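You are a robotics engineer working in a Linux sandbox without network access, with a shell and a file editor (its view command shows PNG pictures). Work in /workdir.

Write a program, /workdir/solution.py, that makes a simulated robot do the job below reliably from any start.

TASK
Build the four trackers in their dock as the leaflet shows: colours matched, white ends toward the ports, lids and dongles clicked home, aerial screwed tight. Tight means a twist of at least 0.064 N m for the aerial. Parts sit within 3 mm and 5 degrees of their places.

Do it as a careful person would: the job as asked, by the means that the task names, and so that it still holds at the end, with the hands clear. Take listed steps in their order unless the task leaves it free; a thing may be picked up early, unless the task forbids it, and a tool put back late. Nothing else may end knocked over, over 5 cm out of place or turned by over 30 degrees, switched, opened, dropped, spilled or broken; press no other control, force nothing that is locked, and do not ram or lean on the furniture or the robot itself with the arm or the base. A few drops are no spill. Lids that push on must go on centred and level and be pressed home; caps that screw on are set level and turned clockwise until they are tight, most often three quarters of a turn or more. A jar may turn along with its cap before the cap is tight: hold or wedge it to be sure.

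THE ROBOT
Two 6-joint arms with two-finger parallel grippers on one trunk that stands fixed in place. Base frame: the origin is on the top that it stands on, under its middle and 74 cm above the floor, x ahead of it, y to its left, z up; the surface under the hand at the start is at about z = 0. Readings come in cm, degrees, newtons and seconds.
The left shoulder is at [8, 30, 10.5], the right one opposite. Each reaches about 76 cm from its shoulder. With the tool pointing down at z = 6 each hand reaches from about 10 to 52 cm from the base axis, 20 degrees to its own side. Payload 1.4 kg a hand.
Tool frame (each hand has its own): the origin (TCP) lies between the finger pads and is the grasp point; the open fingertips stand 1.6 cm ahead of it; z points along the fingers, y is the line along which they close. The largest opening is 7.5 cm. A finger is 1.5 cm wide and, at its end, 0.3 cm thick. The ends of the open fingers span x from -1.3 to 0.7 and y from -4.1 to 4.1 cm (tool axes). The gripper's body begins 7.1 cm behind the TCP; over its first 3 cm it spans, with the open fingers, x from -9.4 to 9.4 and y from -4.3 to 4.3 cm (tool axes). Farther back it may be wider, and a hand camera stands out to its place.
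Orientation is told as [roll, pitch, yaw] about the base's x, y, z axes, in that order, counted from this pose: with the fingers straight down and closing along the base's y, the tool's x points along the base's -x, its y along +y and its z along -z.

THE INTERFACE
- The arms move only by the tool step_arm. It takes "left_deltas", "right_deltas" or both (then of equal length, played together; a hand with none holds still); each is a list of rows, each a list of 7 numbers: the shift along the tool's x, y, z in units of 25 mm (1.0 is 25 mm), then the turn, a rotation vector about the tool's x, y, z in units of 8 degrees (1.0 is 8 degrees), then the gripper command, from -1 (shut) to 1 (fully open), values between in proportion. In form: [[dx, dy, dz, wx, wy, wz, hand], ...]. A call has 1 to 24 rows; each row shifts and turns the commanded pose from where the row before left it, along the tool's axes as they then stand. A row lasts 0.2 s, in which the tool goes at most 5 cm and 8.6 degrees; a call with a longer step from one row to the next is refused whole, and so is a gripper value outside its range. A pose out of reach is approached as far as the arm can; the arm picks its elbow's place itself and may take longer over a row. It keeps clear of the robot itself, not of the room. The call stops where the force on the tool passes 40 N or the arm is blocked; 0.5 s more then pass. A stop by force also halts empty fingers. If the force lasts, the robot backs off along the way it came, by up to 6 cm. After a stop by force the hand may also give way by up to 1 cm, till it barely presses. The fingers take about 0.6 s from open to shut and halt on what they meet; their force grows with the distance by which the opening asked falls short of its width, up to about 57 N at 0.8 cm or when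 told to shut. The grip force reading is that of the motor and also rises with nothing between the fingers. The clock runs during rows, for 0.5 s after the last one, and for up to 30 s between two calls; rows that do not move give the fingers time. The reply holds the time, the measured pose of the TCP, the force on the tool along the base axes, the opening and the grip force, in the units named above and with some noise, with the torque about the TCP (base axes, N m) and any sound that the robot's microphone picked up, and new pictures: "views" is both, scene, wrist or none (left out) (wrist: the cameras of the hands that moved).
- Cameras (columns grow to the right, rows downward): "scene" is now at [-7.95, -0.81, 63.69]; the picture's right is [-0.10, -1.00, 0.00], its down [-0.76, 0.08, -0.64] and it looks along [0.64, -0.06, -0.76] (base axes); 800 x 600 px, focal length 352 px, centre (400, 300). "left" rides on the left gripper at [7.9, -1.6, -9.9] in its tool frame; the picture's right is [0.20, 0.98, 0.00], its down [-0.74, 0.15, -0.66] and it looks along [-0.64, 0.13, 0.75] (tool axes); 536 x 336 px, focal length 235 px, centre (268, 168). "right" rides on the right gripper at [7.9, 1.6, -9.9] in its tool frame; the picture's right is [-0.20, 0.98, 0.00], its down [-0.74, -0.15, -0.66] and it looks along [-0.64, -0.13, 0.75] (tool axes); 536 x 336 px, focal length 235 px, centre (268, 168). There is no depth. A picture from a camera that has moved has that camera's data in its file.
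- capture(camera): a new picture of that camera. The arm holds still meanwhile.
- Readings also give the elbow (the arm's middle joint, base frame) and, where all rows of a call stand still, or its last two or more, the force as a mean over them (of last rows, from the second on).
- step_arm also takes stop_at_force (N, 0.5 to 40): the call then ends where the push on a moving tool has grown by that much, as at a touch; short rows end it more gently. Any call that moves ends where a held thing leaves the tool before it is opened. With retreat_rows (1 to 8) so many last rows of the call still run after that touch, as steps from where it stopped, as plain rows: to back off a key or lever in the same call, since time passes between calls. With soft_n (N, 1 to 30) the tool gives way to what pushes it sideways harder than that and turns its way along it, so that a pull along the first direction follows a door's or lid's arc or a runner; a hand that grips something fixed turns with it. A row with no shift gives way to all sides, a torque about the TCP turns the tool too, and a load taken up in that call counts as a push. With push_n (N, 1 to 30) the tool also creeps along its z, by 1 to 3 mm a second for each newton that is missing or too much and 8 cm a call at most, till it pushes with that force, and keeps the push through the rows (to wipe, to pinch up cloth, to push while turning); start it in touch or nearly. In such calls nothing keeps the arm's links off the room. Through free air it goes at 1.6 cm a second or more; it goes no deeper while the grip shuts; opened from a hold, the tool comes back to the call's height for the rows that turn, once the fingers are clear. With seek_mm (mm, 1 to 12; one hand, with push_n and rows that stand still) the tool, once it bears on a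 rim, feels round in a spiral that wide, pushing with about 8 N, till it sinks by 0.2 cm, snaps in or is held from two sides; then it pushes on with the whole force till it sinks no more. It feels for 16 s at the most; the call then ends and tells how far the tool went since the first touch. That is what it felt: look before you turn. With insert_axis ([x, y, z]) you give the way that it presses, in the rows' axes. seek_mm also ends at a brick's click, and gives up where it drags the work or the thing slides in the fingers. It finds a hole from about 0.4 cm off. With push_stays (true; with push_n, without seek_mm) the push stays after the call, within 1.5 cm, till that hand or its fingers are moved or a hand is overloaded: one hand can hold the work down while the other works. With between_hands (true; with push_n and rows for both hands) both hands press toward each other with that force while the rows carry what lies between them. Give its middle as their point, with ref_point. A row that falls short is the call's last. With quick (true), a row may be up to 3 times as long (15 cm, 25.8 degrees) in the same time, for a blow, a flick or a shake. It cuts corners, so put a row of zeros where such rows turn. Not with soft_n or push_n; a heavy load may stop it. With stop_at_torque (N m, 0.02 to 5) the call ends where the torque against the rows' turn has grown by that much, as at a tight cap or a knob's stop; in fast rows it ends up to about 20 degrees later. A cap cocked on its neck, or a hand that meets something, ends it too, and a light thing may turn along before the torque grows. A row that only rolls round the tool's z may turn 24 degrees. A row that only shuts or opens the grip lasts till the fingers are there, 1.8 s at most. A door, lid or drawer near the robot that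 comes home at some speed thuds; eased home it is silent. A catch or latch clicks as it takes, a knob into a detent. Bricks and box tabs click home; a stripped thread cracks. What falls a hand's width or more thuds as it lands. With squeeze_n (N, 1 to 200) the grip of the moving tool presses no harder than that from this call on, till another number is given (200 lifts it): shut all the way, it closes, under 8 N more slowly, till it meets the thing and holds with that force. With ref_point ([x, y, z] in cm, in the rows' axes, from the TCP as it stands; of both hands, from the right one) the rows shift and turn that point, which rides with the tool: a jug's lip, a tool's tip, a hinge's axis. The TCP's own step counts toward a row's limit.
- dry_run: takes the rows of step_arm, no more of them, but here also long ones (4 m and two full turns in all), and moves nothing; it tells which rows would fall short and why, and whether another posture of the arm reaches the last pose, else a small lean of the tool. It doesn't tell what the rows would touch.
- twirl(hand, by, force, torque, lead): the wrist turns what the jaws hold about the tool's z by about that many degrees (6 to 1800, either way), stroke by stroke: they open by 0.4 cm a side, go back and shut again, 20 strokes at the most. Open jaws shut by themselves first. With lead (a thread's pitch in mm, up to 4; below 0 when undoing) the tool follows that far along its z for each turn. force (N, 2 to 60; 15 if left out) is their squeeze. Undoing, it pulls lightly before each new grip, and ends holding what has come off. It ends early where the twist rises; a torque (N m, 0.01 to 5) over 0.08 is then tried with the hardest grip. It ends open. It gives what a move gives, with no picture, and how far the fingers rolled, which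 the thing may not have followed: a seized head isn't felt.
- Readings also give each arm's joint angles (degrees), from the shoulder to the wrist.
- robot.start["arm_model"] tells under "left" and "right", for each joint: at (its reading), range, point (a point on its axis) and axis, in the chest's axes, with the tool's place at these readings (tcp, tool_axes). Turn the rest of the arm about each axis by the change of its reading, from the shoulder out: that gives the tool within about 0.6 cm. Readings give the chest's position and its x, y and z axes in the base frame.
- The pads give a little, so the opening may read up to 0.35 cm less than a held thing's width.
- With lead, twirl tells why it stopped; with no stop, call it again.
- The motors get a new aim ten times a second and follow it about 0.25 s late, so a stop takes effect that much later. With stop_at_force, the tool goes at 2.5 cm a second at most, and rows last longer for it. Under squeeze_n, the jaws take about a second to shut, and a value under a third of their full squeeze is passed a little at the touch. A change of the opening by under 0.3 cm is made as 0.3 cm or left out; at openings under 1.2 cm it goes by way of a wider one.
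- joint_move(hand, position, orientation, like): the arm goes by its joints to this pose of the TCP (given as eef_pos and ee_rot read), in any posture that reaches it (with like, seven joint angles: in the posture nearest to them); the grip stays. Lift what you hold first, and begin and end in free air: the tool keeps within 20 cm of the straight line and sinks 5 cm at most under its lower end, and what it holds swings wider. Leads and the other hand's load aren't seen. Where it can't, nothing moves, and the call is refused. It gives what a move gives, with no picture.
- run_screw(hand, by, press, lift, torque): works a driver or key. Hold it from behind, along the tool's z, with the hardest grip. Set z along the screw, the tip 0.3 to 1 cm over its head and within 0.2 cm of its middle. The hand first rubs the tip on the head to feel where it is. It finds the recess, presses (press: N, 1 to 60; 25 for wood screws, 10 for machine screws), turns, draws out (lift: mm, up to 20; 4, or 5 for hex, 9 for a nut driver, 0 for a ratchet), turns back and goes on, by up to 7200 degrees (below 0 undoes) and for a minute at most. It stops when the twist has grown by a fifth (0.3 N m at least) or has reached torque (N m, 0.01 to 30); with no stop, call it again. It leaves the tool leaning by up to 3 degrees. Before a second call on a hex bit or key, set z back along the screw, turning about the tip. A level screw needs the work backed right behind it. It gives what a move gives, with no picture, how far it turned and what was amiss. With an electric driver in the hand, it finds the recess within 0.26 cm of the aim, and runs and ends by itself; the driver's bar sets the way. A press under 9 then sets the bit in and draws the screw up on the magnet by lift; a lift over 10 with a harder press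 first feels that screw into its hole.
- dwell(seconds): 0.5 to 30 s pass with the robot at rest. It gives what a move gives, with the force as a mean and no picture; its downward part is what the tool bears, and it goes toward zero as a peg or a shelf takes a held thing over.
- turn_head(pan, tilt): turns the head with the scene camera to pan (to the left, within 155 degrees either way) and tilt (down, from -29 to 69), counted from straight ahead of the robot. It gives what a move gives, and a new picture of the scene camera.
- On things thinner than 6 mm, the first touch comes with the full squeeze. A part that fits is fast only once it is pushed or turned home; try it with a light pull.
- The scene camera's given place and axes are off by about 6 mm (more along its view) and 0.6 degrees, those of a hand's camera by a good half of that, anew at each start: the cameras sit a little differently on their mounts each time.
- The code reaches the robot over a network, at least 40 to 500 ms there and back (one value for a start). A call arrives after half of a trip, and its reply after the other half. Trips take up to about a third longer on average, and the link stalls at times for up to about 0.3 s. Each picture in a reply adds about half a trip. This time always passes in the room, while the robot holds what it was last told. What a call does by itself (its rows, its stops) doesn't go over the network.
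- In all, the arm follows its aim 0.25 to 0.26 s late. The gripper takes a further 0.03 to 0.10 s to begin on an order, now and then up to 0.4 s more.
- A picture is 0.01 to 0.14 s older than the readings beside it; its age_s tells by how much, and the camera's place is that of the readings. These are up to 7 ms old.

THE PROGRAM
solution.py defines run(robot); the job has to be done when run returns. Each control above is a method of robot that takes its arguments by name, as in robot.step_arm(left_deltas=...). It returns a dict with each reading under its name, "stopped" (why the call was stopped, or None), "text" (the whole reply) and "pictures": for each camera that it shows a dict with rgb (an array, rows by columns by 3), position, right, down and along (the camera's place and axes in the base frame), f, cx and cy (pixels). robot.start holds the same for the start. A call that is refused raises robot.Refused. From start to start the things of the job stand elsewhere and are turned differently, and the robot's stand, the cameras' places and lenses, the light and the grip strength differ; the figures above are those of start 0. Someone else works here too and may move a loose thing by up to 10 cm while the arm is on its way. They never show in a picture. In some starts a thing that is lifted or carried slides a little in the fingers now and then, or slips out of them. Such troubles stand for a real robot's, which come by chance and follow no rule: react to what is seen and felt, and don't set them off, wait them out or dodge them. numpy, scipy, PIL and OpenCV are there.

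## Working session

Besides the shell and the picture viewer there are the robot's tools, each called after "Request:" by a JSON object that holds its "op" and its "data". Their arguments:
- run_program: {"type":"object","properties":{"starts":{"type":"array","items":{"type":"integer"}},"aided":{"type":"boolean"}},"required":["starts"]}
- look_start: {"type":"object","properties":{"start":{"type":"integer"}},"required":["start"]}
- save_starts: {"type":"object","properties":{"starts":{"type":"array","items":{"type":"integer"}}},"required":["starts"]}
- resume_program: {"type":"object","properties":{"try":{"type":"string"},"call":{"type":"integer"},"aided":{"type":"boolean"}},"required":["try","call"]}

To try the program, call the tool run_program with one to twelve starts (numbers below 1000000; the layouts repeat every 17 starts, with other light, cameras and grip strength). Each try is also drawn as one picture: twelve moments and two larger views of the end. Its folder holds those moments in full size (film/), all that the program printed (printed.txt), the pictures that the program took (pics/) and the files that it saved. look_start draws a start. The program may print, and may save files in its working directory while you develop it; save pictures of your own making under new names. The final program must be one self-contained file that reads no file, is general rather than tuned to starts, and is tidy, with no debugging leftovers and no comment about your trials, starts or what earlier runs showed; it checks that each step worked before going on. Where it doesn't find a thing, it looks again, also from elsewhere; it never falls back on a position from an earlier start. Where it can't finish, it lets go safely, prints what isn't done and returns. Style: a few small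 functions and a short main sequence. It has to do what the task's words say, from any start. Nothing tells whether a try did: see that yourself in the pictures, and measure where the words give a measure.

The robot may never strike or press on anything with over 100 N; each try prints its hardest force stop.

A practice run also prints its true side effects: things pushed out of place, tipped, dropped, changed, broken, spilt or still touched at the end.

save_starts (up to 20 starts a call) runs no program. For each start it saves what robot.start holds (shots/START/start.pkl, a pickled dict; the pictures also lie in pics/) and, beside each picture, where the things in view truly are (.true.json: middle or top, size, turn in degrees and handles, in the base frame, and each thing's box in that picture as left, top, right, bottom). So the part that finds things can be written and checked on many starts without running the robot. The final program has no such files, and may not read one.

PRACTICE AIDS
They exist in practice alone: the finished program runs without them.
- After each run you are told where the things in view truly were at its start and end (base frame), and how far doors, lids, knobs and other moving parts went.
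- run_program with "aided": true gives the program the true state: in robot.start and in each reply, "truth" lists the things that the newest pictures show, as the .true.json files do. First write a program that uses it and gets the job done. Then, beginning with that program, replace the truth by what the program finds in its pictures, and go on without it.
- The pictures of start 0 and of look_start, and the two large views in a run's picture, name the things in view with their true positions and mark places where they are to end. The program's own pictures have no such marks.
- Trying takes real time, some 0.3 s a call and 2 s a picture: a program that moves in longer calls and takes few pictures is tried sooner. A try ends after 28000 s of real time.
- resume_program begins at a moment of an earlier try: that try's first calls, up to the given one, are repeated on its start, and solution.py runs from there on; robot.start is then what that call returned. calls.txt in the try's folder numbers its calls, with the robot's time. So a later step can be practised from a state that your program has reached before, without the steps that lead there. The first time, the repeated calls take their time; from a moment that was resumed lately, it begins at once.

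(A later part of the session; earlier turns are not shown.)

View /workdir/v/a.png

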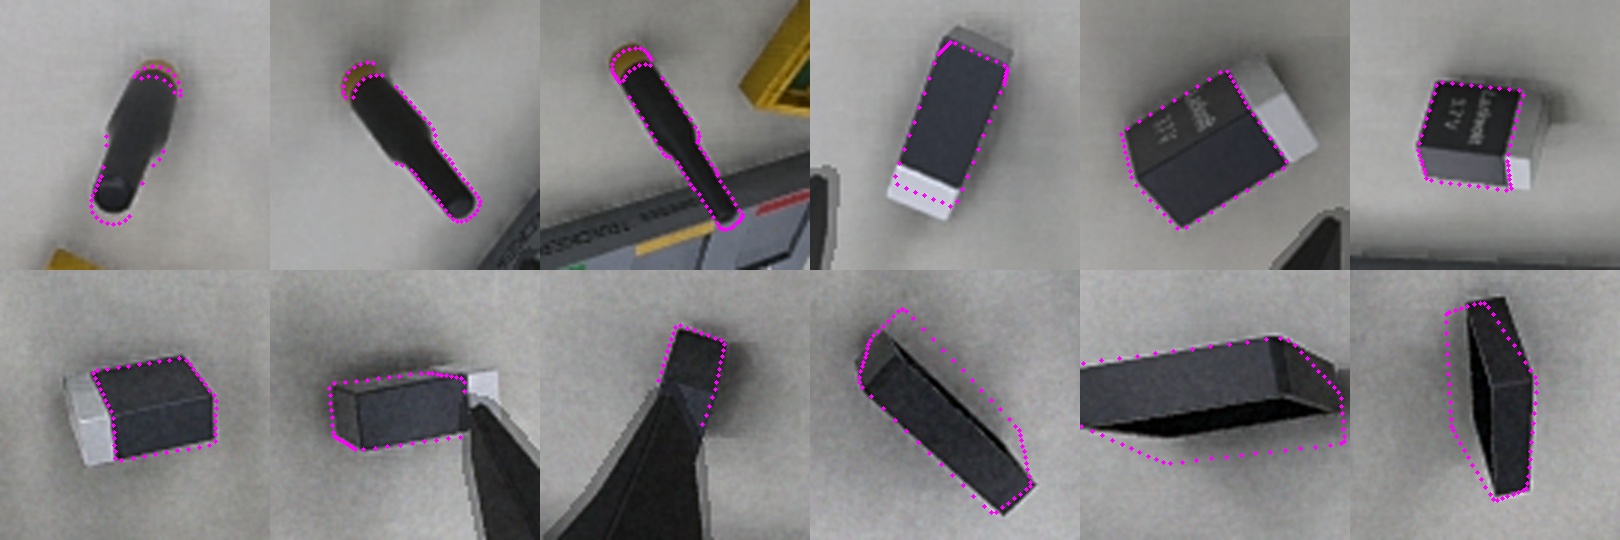

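```bash
cd /workdir; ls; wc -l src/*
```

```text
Ts.pkl
__pycache__
aer.pkl
arm.py
bund.py
cal1.pkl
cal9.pkl
dbg.py
dev.py
dev2.py
dev_solution.py
ds.py
e1.py
e2.py
e3.py
e4.py
e5.py
ed.py
ex.py
ex2.py
fake.py
fn.sh
geo.py
kin.py
lay.py
m.py
mk.sh
mont.py
parts.py
pics
prog.py
runs
sab_solution.py
shots
sm.py
solution.py
src
src_044
start0
state1.pkl
t1.py
t10.py
t2.py
t3.py
t4.py
t5.py
t6.py
t7.py
t8.py
t9.py
tb.py
tb2.py
tb3.py
tc.py
td1.py
td2.py
td3.py
tg.py
tp1.py
tp2.py
tp3.py
tp4.py
tv1.py
tv2.py
tv3.py
tv4.py
tv5.py
tv6.py
tw1.py
tw2.py
tw3.py
tw4.py
v
vis.py
z1.py
z2.py
z3.py
z4.py
z5.py
z6.py
z7.py
z8.py
z9.py
  184 src/1_geometry.py
  179 src/2_things.py
  456 src/3_vision.py
  201 src/4_arm.py
  237 src/5_cell.py
  230 src/6_plan.py
  339 src/7_work.py
 1826 total
```

```bash
cd /workdir; cat src/1_geometry.py src/2_things.py
```

```text
"""Builds the four trackers in their dock, in the leaflet's order: aerial, shells, batteries, lids, dongles.

Lengths are in cm, angles in degrees, forces in N. Poses are 4x4 matrices in the base frame unless said otherwise.
"""
from collections import namedtuple
from itertools import product

import cv2
import numpy as np
from scipy.spatial.transform import Rotation

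inv, norm = np.linalg.inv, np.linalg.norm
rng = np.random.default_rng(0)


class Trouble(Exception):
    """A step did not work as planned."""


# ---------------------------------------------------------------- Poses

def shift(x=0., y=0., z=0.):
    T = np.eye(4)
    T[:3, 3] = x, y, z
    return T


def turn(axis, degrees):
    c, s = np.cos(np.radians(degrees)), np.sin(np.radians(degrees))
    i, j = {'x': (1, 2), 'y': (2, 0), 'z': (0, 1)}[axis]
    T = np.eye(4)
    T[i, i], T[i, j], T[j, i], T[j, j] = c, -s, s, c
    return T


def frame(origin, y, z):
    """The pose with these y and z axes."""
    T = shift(*origin)
    T[:3, :3] = np.c_[np.cross(y, z), y, z]
    return T


def pose(v):
    """The pose of a shift and a rotation vector (radians)."""
    T = shift(*v[:3])
    T[:3, :3] = cv2.Rodrigues(np.array(v[3:], float))[0]
    return T


def vector(T):
    return np.r_[T[:3, 3], Rotation.from_matrix(T[:3, :3]).as_rotvec()]


def apply(T, points):
    return np.asarray(points) @ T[:3, :3].T + T[:3, 3]


def unit(v):
    return v / np.maximum(norm(v, axis=-1, keepdims=True), 1e-9)


def yaw_of(T):
    return np.degrees(np.arctan2(T[1, 0], T[0, 0]))


def apart(A, B):
    """Distance and angle between two poses."""
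    v = vector(inv(A) @ B)
    return norm(v[:3]), np.degrees(norm(v[3:]))


def about(point, R):
    return shift(*point) @ R @ shift(*-np.asarray(point, float))


def grid(*axes):
    return np.array(list(product(*axes)), float)


CORNERS = grid(*[(-1, 1)] * 3)


# ---------------------------------------------------------------- The robot's build

SIDE = {'left': 1, 'right': -1}
UPPER, FORE, BEND = 26.4, np.hypot(24.5, 6), np.degrees(np.arctan2(6, 24.5))
LIMITS = np.array([[-140, -88, BEND + 8, -88, 10, -118], [165, 118, 175, 88, 170, 118]])
STIFFNESS = np.array([80, 80, 80, 10, 10, 10.])  # N m per radian
FRICTION = np.array([.24, .55, .35, .27, .4, .35])  # how far each joint trails its command
PARK = np.array([0, -25, 76, 65, 90, 0.])
DOWN, TIP, PAD = turn('y', 180), shift(0, 0, 1.55), shift(0, 0, 1.2)
MOUNT = {'left': shift(7.93, -1.655, -9.91) @ turn('x', -10) @ turn('y', -40) @ turn('z', 74.56),
         'right': shift(7.91, 1.655, -9.97) @ turn('x', 10) @ turn('y', -40) @ turn('z', 105.3)}
# A finger's corners in the tool frame, with y counted from its pad.
FINGER = np.array([[.69, .01, 1.547], [.619, .296, 1.481], [.642, .751, -1.172], [.649, 3.061, -6.719],
                   [-.61, -.024, 1.459], [-8.391, .381, -6.885], [.92, .3, -6.7]])


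def links(side, q):
    """The frames of the six joints and of the tool."""
    frames = [shift(6, 30 * side, 10.5) @ turn('z', -side * q[0])]
    for offset, axis, angle in (((2, 0, 0), 'y', q[1]), ((0, 0, UPPER), 'y', q[2]), ((-6, 0, 24.5), 'y', q[3]),
                                ((0, 0, 7.4), 'x', side * (90 - q[4])), ((0, 0, 0), 'z', -side * q[5])):
        step = turn(axis, angle)
        step[:3, 3] = offset
        frames.append(frames[-1] @ step)
    return frames + [frames[-1] @ shift(4.4, 0, 16.63)]


def joints(side, T):
    """The joint angles that give this tool pose; out of reach they break LIMITS."""
    wrist = apply(T, [-4.4, 0, -16.63]) - [6, 30 * side, 10.5]
    swing = np.degrees(np.arctan2(wrist[1], wrist[0]))
    L = turn('z', -swing) @ T
    pitch, lean = np.degrees(np.arctan2(L[0, 2], L[2, 2])) % 360, -np.degrees(np.arcsin(np.clip(L[1, 2], -1, 1)))
    r = np.hypot(*wrist[:2]) - 2 - 7.4 * np.sin(np.radians(pitch))
    z = wrist[2] - 7.4 * np.cos(np.radians(pitch))
    bend = np.arccos(np.clip((r * r + z * z - UPPER ** 2 - FORE ** 2) / (2 * UPPER * FORE), -1, 1))
    shoulder = np.degrees(np.arctan2(r, z) - np.arctan2(FORE * np.sin(bend), UPPER + FORE * np.cos(bend)))
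    elbow = np.degrees(bend) + BEND
    roll = yaw_of(turn('x', -lean) @ turn('y', -pitch) @ L)
    return np.array([-side * swing, shoulder, elbow, pitch - shoulder - elbow, 90 - side * lean, -side * roll])


def slack(q):
    """How far a posture is from the joints' limits, and from having the wrist over the base."""
    radius = 2 + np.sin(np.radians(np.cumsum(q[1:4]) - [0, BEND, 0])) @ [UPPER, FORE, 7.4]
    return min((q - LIMITS[0]).min(), (LIMITS[1] - q).min(), 3 * (radius - 4))


def wind_up(side, q, force, point):
    """How far the soft joints must be commanded beyond q to exert a force at a point."""
    F = links(side, q)
    axes = np.array([-side * F[0][:3, 2], F[1][:3, 1], F[2][:3, 1], F[3][:3, 1], -side * F[4][:3, 0], -side * F[5][:3, 2]])
    levers = (point - np.array([f[:3, 3] for f in F[:6]])) / 100
    return np.degrees((axes * np.cross(levers, force)).sum(1) / STIFFNESS)


def hand_balls(name):
    """Balls (x, y, z, radius, direction in which they open) that stand for a shut hand."""
    balls = []
    for z in (1.45, .7, -.2, -1.2, -2.2, -3.1, -4, -4.9, -5.8, -6.7, -9):
        back, thick = np.interp(-z, [-1.5, 3.1, 4.9], [-.6, -4.9, -8.4]), np.interp(-z, [-1.5, 1.17, 6.7], [.3, .75, 3.06])
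        r = np.interp(-z, [-1.5, 7], [.1, .45])
        for x, y, s in product(np.linspace(back + r, .7 - r, 3 + int(-back / 1.4)), np.linspace(r, thick - r, 2 + (z < -3)), (1, -1)):
            balls.append([x, s * y, z, r, s])
    balls += [[*p, .5, 0] for p in grid(np.linspace(-9.4, 1, 7), np.linspace(-4.3, 4.3, 6), [-7.2])]
    balls += [[*p, .5, 0] for p in grid([-9.4, -4.2, 1], [-4.3, 0, 4.3], [-10])]
    camera = apply(MOUNT[name], [0, 0, -1])
    balls += [[*p, 1.2, 0] for p in np.linspace([-2, 0, -11], camera, 7)] + [[*camera, 2.5, 0]]
    return np.array(balls + [[-4.4, 0, z, 3.8, 0] for z in (-12, -15, -18)])


def block(T, half, radius=0.):
    """An obstacle: a box, grown by a radius."""
    return np.r_[T[:3, :3].ravel(), T[:3, 3], half, radius]


def capsule(a, b, radius):
    a, b = np.array(a, float), np.array(b, float)
    z = unit(b - a)
    return block(frame((a + b) / 2, unit(np.cross(z, [.6, .8, .01])), z), [0, 0, norm(b - a) / 2], radius)


def distances(points, blocks):
    """From each point to each obstacle, as an array of obstacles by points."""
    local = (points - blocks[:, None, 9:12]) @ blocks[:, :9].reshape(-1, 3, 3)
    return norm(np.maximum(abs(local) - blocks[:, None, 12:15], 0), axis=2) - blocks[:, 15:]


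def outline(obstacle):
    """Points whose hull holds an obstacle."""
    corners = CORNERS * obstacle[12:15] @ obstacle[:9].reshape(3, 3).T + obstacle[9:12]
    return (corners[:, None] + obstacle[15] * unit(grid(*[(-1, 0, 1)] * 3))).reshape(-1, 3)


FOOT = {name: capsule([6, 30 * side, 0], [6, 30 * side, 10.5], 6.7) for name, side in SIDE.items()}
STAND = [capsule([0, 0, 4], [-16, 0, 58], 4.4), capsule([0, 0, 0], [0, 0, 4], 6.2),
         *(block(shift(6, 30 * side, .4), [3.8, 10.2, .5]) for side in (1, -1))]
# What the robot itself keeps its hands out of, to within about half a centimetre.
KEEP_OUT = [*STAND[:2], *(capsule([6, 30 * side, 0], [6, 30 * side, 8.9], 6) for side in (1, -1)),
            *(block(shift(6.2, 30 * side, 4.3), [1.2, 8.7, 0], 2.5) for side in (1, -1))]


# ---------------------------------------------------------------- What the things look like

class Prism:
    """An upright prism with rounded corners: 'solid', a 'hole' in those before it, or 'paint' on them."""

    def __init__(self, kind, colour, centre, half, z0, z1, corner=0.):
        self.kind, self.colour = kind, np.array(colour, float)
        steps = np.linspace(0, np.pi / 2, 6 if corner > .35 else 3)
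        angles = (np.arange(4)[:, None] * np.pi / 2 + steps).ravel()
        signs = np.repeat([[1, 1], [-1, 1], [-1, -1], [1, -1]], len(steps), 0)
        ring = centre + signs * (np.array(half) - corner) + corner * np.c_[np.cos(angles), np.sin(angles)]
        ring = ring[norm(ring - np.roll(ring, 1, 0), axis=1) > 1e-6]
        after = np.roll(ring, -1, 0)
        out = unit((after - ring)[:, ::-1] * [1, -1])
        self.normals = np.vstack([np.c_[out, np.zeros(len(out))], [0, 0, 1], [0, 0, -1]])
        self.offsets = np.r_[(out * ring).sum(1), z1, -z0]
        self.lines = [(np.r_[a, z1], np.r_[b, z1]) for a, b in zip(ring, after)]
        if kind != 'paint':
            self.lines += [(np.r_[a, z0], np.r_[b, z0]) for a, b in zip(ring, after)]
            self.lines += [(np.r_[a, z0], np.r_[a, z1]) for a in ring]

    def span(self, eye, rays):
        """Where rays enter and leave the prism."""
        slope = rays @ self.normals.T
        t = (self.offsets - self.normals @ eye) / np.where(abs(slope) < 1e-9, 1e-9, slope)
        return np.where(slope < 0, t, -1e9).max(1), np.where(slope < 0, 1e9, t).min(1)


class Model:
    def __init__(self, half, *prisms):
        self.half, self.prisms = np.array(half), prisms
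        samples = []
        for a, b in (line for prism in prisms for line in prism.lines):
            length = norm(b - a)
            n = int(min(length / .22 + .5, 6 + length))
            samples += [(a + (i + .5) / n * (b - a), (b - a) / length) for i in range(n)]
        self.points, self.tangents = np.array(samples).transpose(1, 0, 2)

    def cast(self, T, eye, rays):
        """The depth and the colour that rays meet."""
        eye, rays = apply(inv(T), eye), rays @ T[:3, :3]
        depth, colour = np.full(len(rays), 1e6), np.ones((len(rays), 3))
        for prism in self.prisms:
            enter, leave = prism.span(eye, rays)
            if prism.kind == 'solid':
                hit = (0 < enter) & (enter < np.minimum(leave, depth))
            else:
                hit = (enter <= depth + 1e-3) & (depth - 1e-3 <= leave)
            depth[hit] = {'solid': enter, 'hole': leave, 'paint': depth}[prism.kind][hit]
            colour[hit] = prism.colour
        return depth, colour


def paint(colour, centre, half, z, corner=0.):
    return Prism('paint', colour, centre, half, z - .01, z, corner)


def rod(colour, radius, z0, z1):
    return Prism('solid', colour, (0, 0), (radius, radius), z0, z1, radius)


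# Colours are relative to the table's.
HUES = {'red': (.78, .2, .2), 'yellow': (1.02, .8, .19), 'green': (.19, .6, .31), 'blue': (.2, .35, .84)}
WHITE, GREY, BLACK, WOOD = (1.06, 1.08, 1.14), (.62, .68, .78), (.19, .2, .22), (.78, .57, .35)
BAYS = {'red': -10.5, 'yellow': -3.5, 'green': 3.5, 'blue': 10.5}
DOCK_TOP, BAY_Y, PORT_Y = 2.5, -2.2, 4.4


def dock_model():
    """The dock's origin is the middle of its top."""
    prisms = [Prism('solid', GREY, (0, 0), (14.46, 6.485), -DOCK_TOP, 0, .5)]
    for colour, x in BAYS.items():
        prisms += [paint(HUES[colour], (x + s * 1.425, PORT_Y), (.37, 1.195), 0) for s in (-1, 1)]
        prisms += [paint(HUES[colour], (x, -5.9), (2.19, .39), 0), paint(WHITE, (x, 1.345), (.815, .267), 0),
                   Prism('hole', BLACK, (x, PORT_Y), (.625, .254), -1, 0), Prism('hole', GREY, (x, BAY_Y), (2.25, 3.04), -.5, 0)]
    return Model((14.46, 6.485, DOCK_TOP), *prisms)


def part_model(kind, colour):
    """A part's origin is the middle of its box; white ends are toward +y, a dongle's plug toward -z."""
    hue = np.array(HUES.get(colour, BLACK))
    if kind == 'shell':
        return Model((2.18, 2.99, .925), Prism('solid', hue, (0, 0), (2.18, 2.99), -.925, .565, .3),
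                     Prism('solid', hue, (0, 0), (1.83, 2.66), .565, .925, .2),
                     Prism('hole', hue * .6, (0, -.2), (1.555, 2.07), 0, .925),
                     paint(WHITE, (0, 2.265), (1.225, .3), .925), paint((.12, .29, .18), (0, -.2), (1.19, 1.7), 0))
    if kind == 'battery':
        return Model((1.48, 1.98, .785), Prism('solid', (.26, .27, .3), (0, -.44), (1.48, 1.54), -.785, .785),
                     Prism('solid', WHITE, (0, 1.54), (1.48, .44), -.785, .785),
                     paint((.42, .43, .46), (0, -.4), (1.05, .8), .785))
    if kind == 'lid':
        return Model((2.18, 2.98, .705), Prism('solid', BLACK, (0, 0), (2.18, 2.98), -.705, .705, .3),
                     Prism('hole', BLACK, (0, 0), (1.9, 2.7), -.705, .4),
                     paint((.33, .35, .41), (0, 0), (1.12, 1.12), .705, 1.12), paint(WHITE, (0, 0), (.33, .33), .705, .33))
    if kind == 'dongle':
        return Model((.89, .59, 2.2), Prism('solid', hue, (0, 0), (.88, .58), -.98, 2.08, .2),
                     Prism('solid', hue, (0, 0), (.76, .46), -1.1, 2.2, .14),
                     Prism('solid', (.62, .64, .68), (0, 0), (.59, .21), -2.2, -1.1))
    if kind == 'aerial':
        return Model((.76, .76, 4.25), rod((.62, .42, .12), .79, -4.25, -3.25), rod(BLACK, .75, -3.25, .35),
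                     rod(BLACK, .5, .35, 2.25), rod(BLACK, .44, 2.25, 4.1))
    return Model((4.65, 7.2, .9), Prism('solid', WOOD, (-2.85, 0), (1.8, 7.2), -.9, .9),
                 Prism('solid', WOOD, (1.8, 0), (2.85, 2), -.9, -.4),
                 *(Prism('hole', BLACK, (-2.85, y), (.65, .28), 0, .9) for y in (-5.4, -1.8, 1.8, 5.4)))


DOCK = dock_model()
STOCK = {('rack', None): 1, ('aerial', None): 1, ('lid', None): 4, ('battery', None): 4,
         **{(kind, colour): 1 for kind in ('shell', 'dongle') for colour in HUES}}
MODELS = {name: part_model(*name) for name in STOCK}
AERIAL, SOCKET = ('aerial', None), shift(2.65, 0, 3.95)  # where it stands in the rack
SLIM, PRINTED = ('aerial', 'dongle'), ('battery', 'lid')
Seat = namedtuple('Seat', [
    'y', 'z',  # the part's place in the dock
    'rest', 'rim',  # how far over its place it rests unpressed, and first meets a rim
    'corner',  # the corner of its foot that finds the rim; below zero, from outside
    'grip', 'spare',  # how far over its foot the fingertips go, and how far they open to let go
    'push', 'turns'])  # the least push that clicks it home, and the turns that leave it the same
SEATS = {'aerial': Seat(PORT_Y, 4.25, .28, 1, (0, 0), 2, 2, 0, range(0, 360, 45)),
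         'shell': Seat(BAY_Y, .425, 0, .5, (2.18, 2.99), .8, .7, 0, [0]),
         'battery': Seat(BAY_Y - .2, 1.285, 0, .85, (1.48, 1.98), 1, .7, 0, [0]),
         'lid': Seat(BAY_Y, 1.8, .1, .3, (-1.9, -2.7), .5, .7, 22, [0, 180]),
         'dongle': Seat(PORT_Y, 1.3, .55, .9, (.6, .22), 3.5, .35, 16, [0, 180])}
# The leaflet's board (origin: the middle of its foot; y runs up it): patches of ink and of blank paper.
BOARD = turn('x', 60)
INK = np.vstack([grid(np.linspace(-18.5, .5, 8), [28.5]), grid([-17.5, -15, -12.5, 3, 5, 7, 13, 15, 17], [18.7]),
                 grid([-17.5, -15, -12.5, 3, 5.5, 8, 13, 15.5, 18], [5.9])])
PAPER = np.vstack([grid([5, 9, 13, 17], [28.5]), grid([-17, -13, -7, -3, 3, 7, 13, 17], [1.8, 14.6]),
                   grid([-17, -13, -7, -3, 3, 7, 13, 17], [22.8]), grid([3, 7, 13, 17], [10])])


def place_of(kind, colour):
    """Where a part belongs, in the dock's frame."""
    return shift(BAYS.get(colour, 0), SEATS[kind].y, SEATS[kind].z)


def twins(kind):
    """Turns of a part that a picture hardly tells apart."""
    if kind == 'battery':
        return [about([0, -.44, 0], turn('z', yaw)) for yaw in (0, 90, 180, 270)]
    return [np.eye(4)] + {'dongle': [about([0, 0, .55], DOWN)], 'shell': [turn('z', 180)]}.get(kind, [])


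class Thing:
    def __init__(self, name, T, quality=1.):
        self.name, self.kind, self.model, self.T, self.quality = name, name[0], MODELS[name], T, quality
        self.visited = self.perched = False  # perched: it has fallen on top of something

    def upset(self):
        """Tells if it has to be turned over before it can be fitted."""
        return self.T[2, 2] < (-.7 if self.kind == 'dongle' else .7)

    def levelled(self):
        """Its pose when set down at the origin on the face that is lowest now."""
        up = self.T[2, :3]
        axis = np.eye(3)[abs(up).argmax()] * np.sign(up[abs(up).argmax()])
        return shift(z=abs(axis) @ self.model.half) @ inv(frame([0, 0, 0], np.roll(axis, 1), axis))

    def overlaps(self, other):
        same_sort = (self.kind == 'rack') == (other.kind == 'rack')
        return same_sort and norm(self.T[:2, 3] - other.T[:2, 3]) < .85 * (self.model.half[0] + other.model.half[0])

    def blocks(self):
        T = self.T
        if self.kind == 'aerial':
            return [block(T @ shift(0, 0, -1.9), [0, 0, 1.9], .78), block(T @ shift(0, 0, 2), [0, 0, 1.8], .46)]
        if self.kind == 'rack':
            return [block(T @ shift(-2.85), [1.8, 7.2, .9]), block(T @ shift(1.8, 0, -.65), [2.85, 2, .25])]
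        return [block(T, self.model.half)]


def resting_poses(name):
    """The ways in which a thing may lie on the table, before it is turned about the vertical; the usual one first."""
    half = MODELS[name].half
    upright, on_side = shift(z=half[2]), shift(z=half[0]) @ turn('y', 90)
    return {'dongle': [shift(z=half[1]) @ turn('x', 90), on_side, upright], 'aerial': [shift(z=.6) @ upright, on_side],
            'rack': [upright]}.get(name[0], [upright, upright @ DOWN, on_side, on_side @ DOWN])
```

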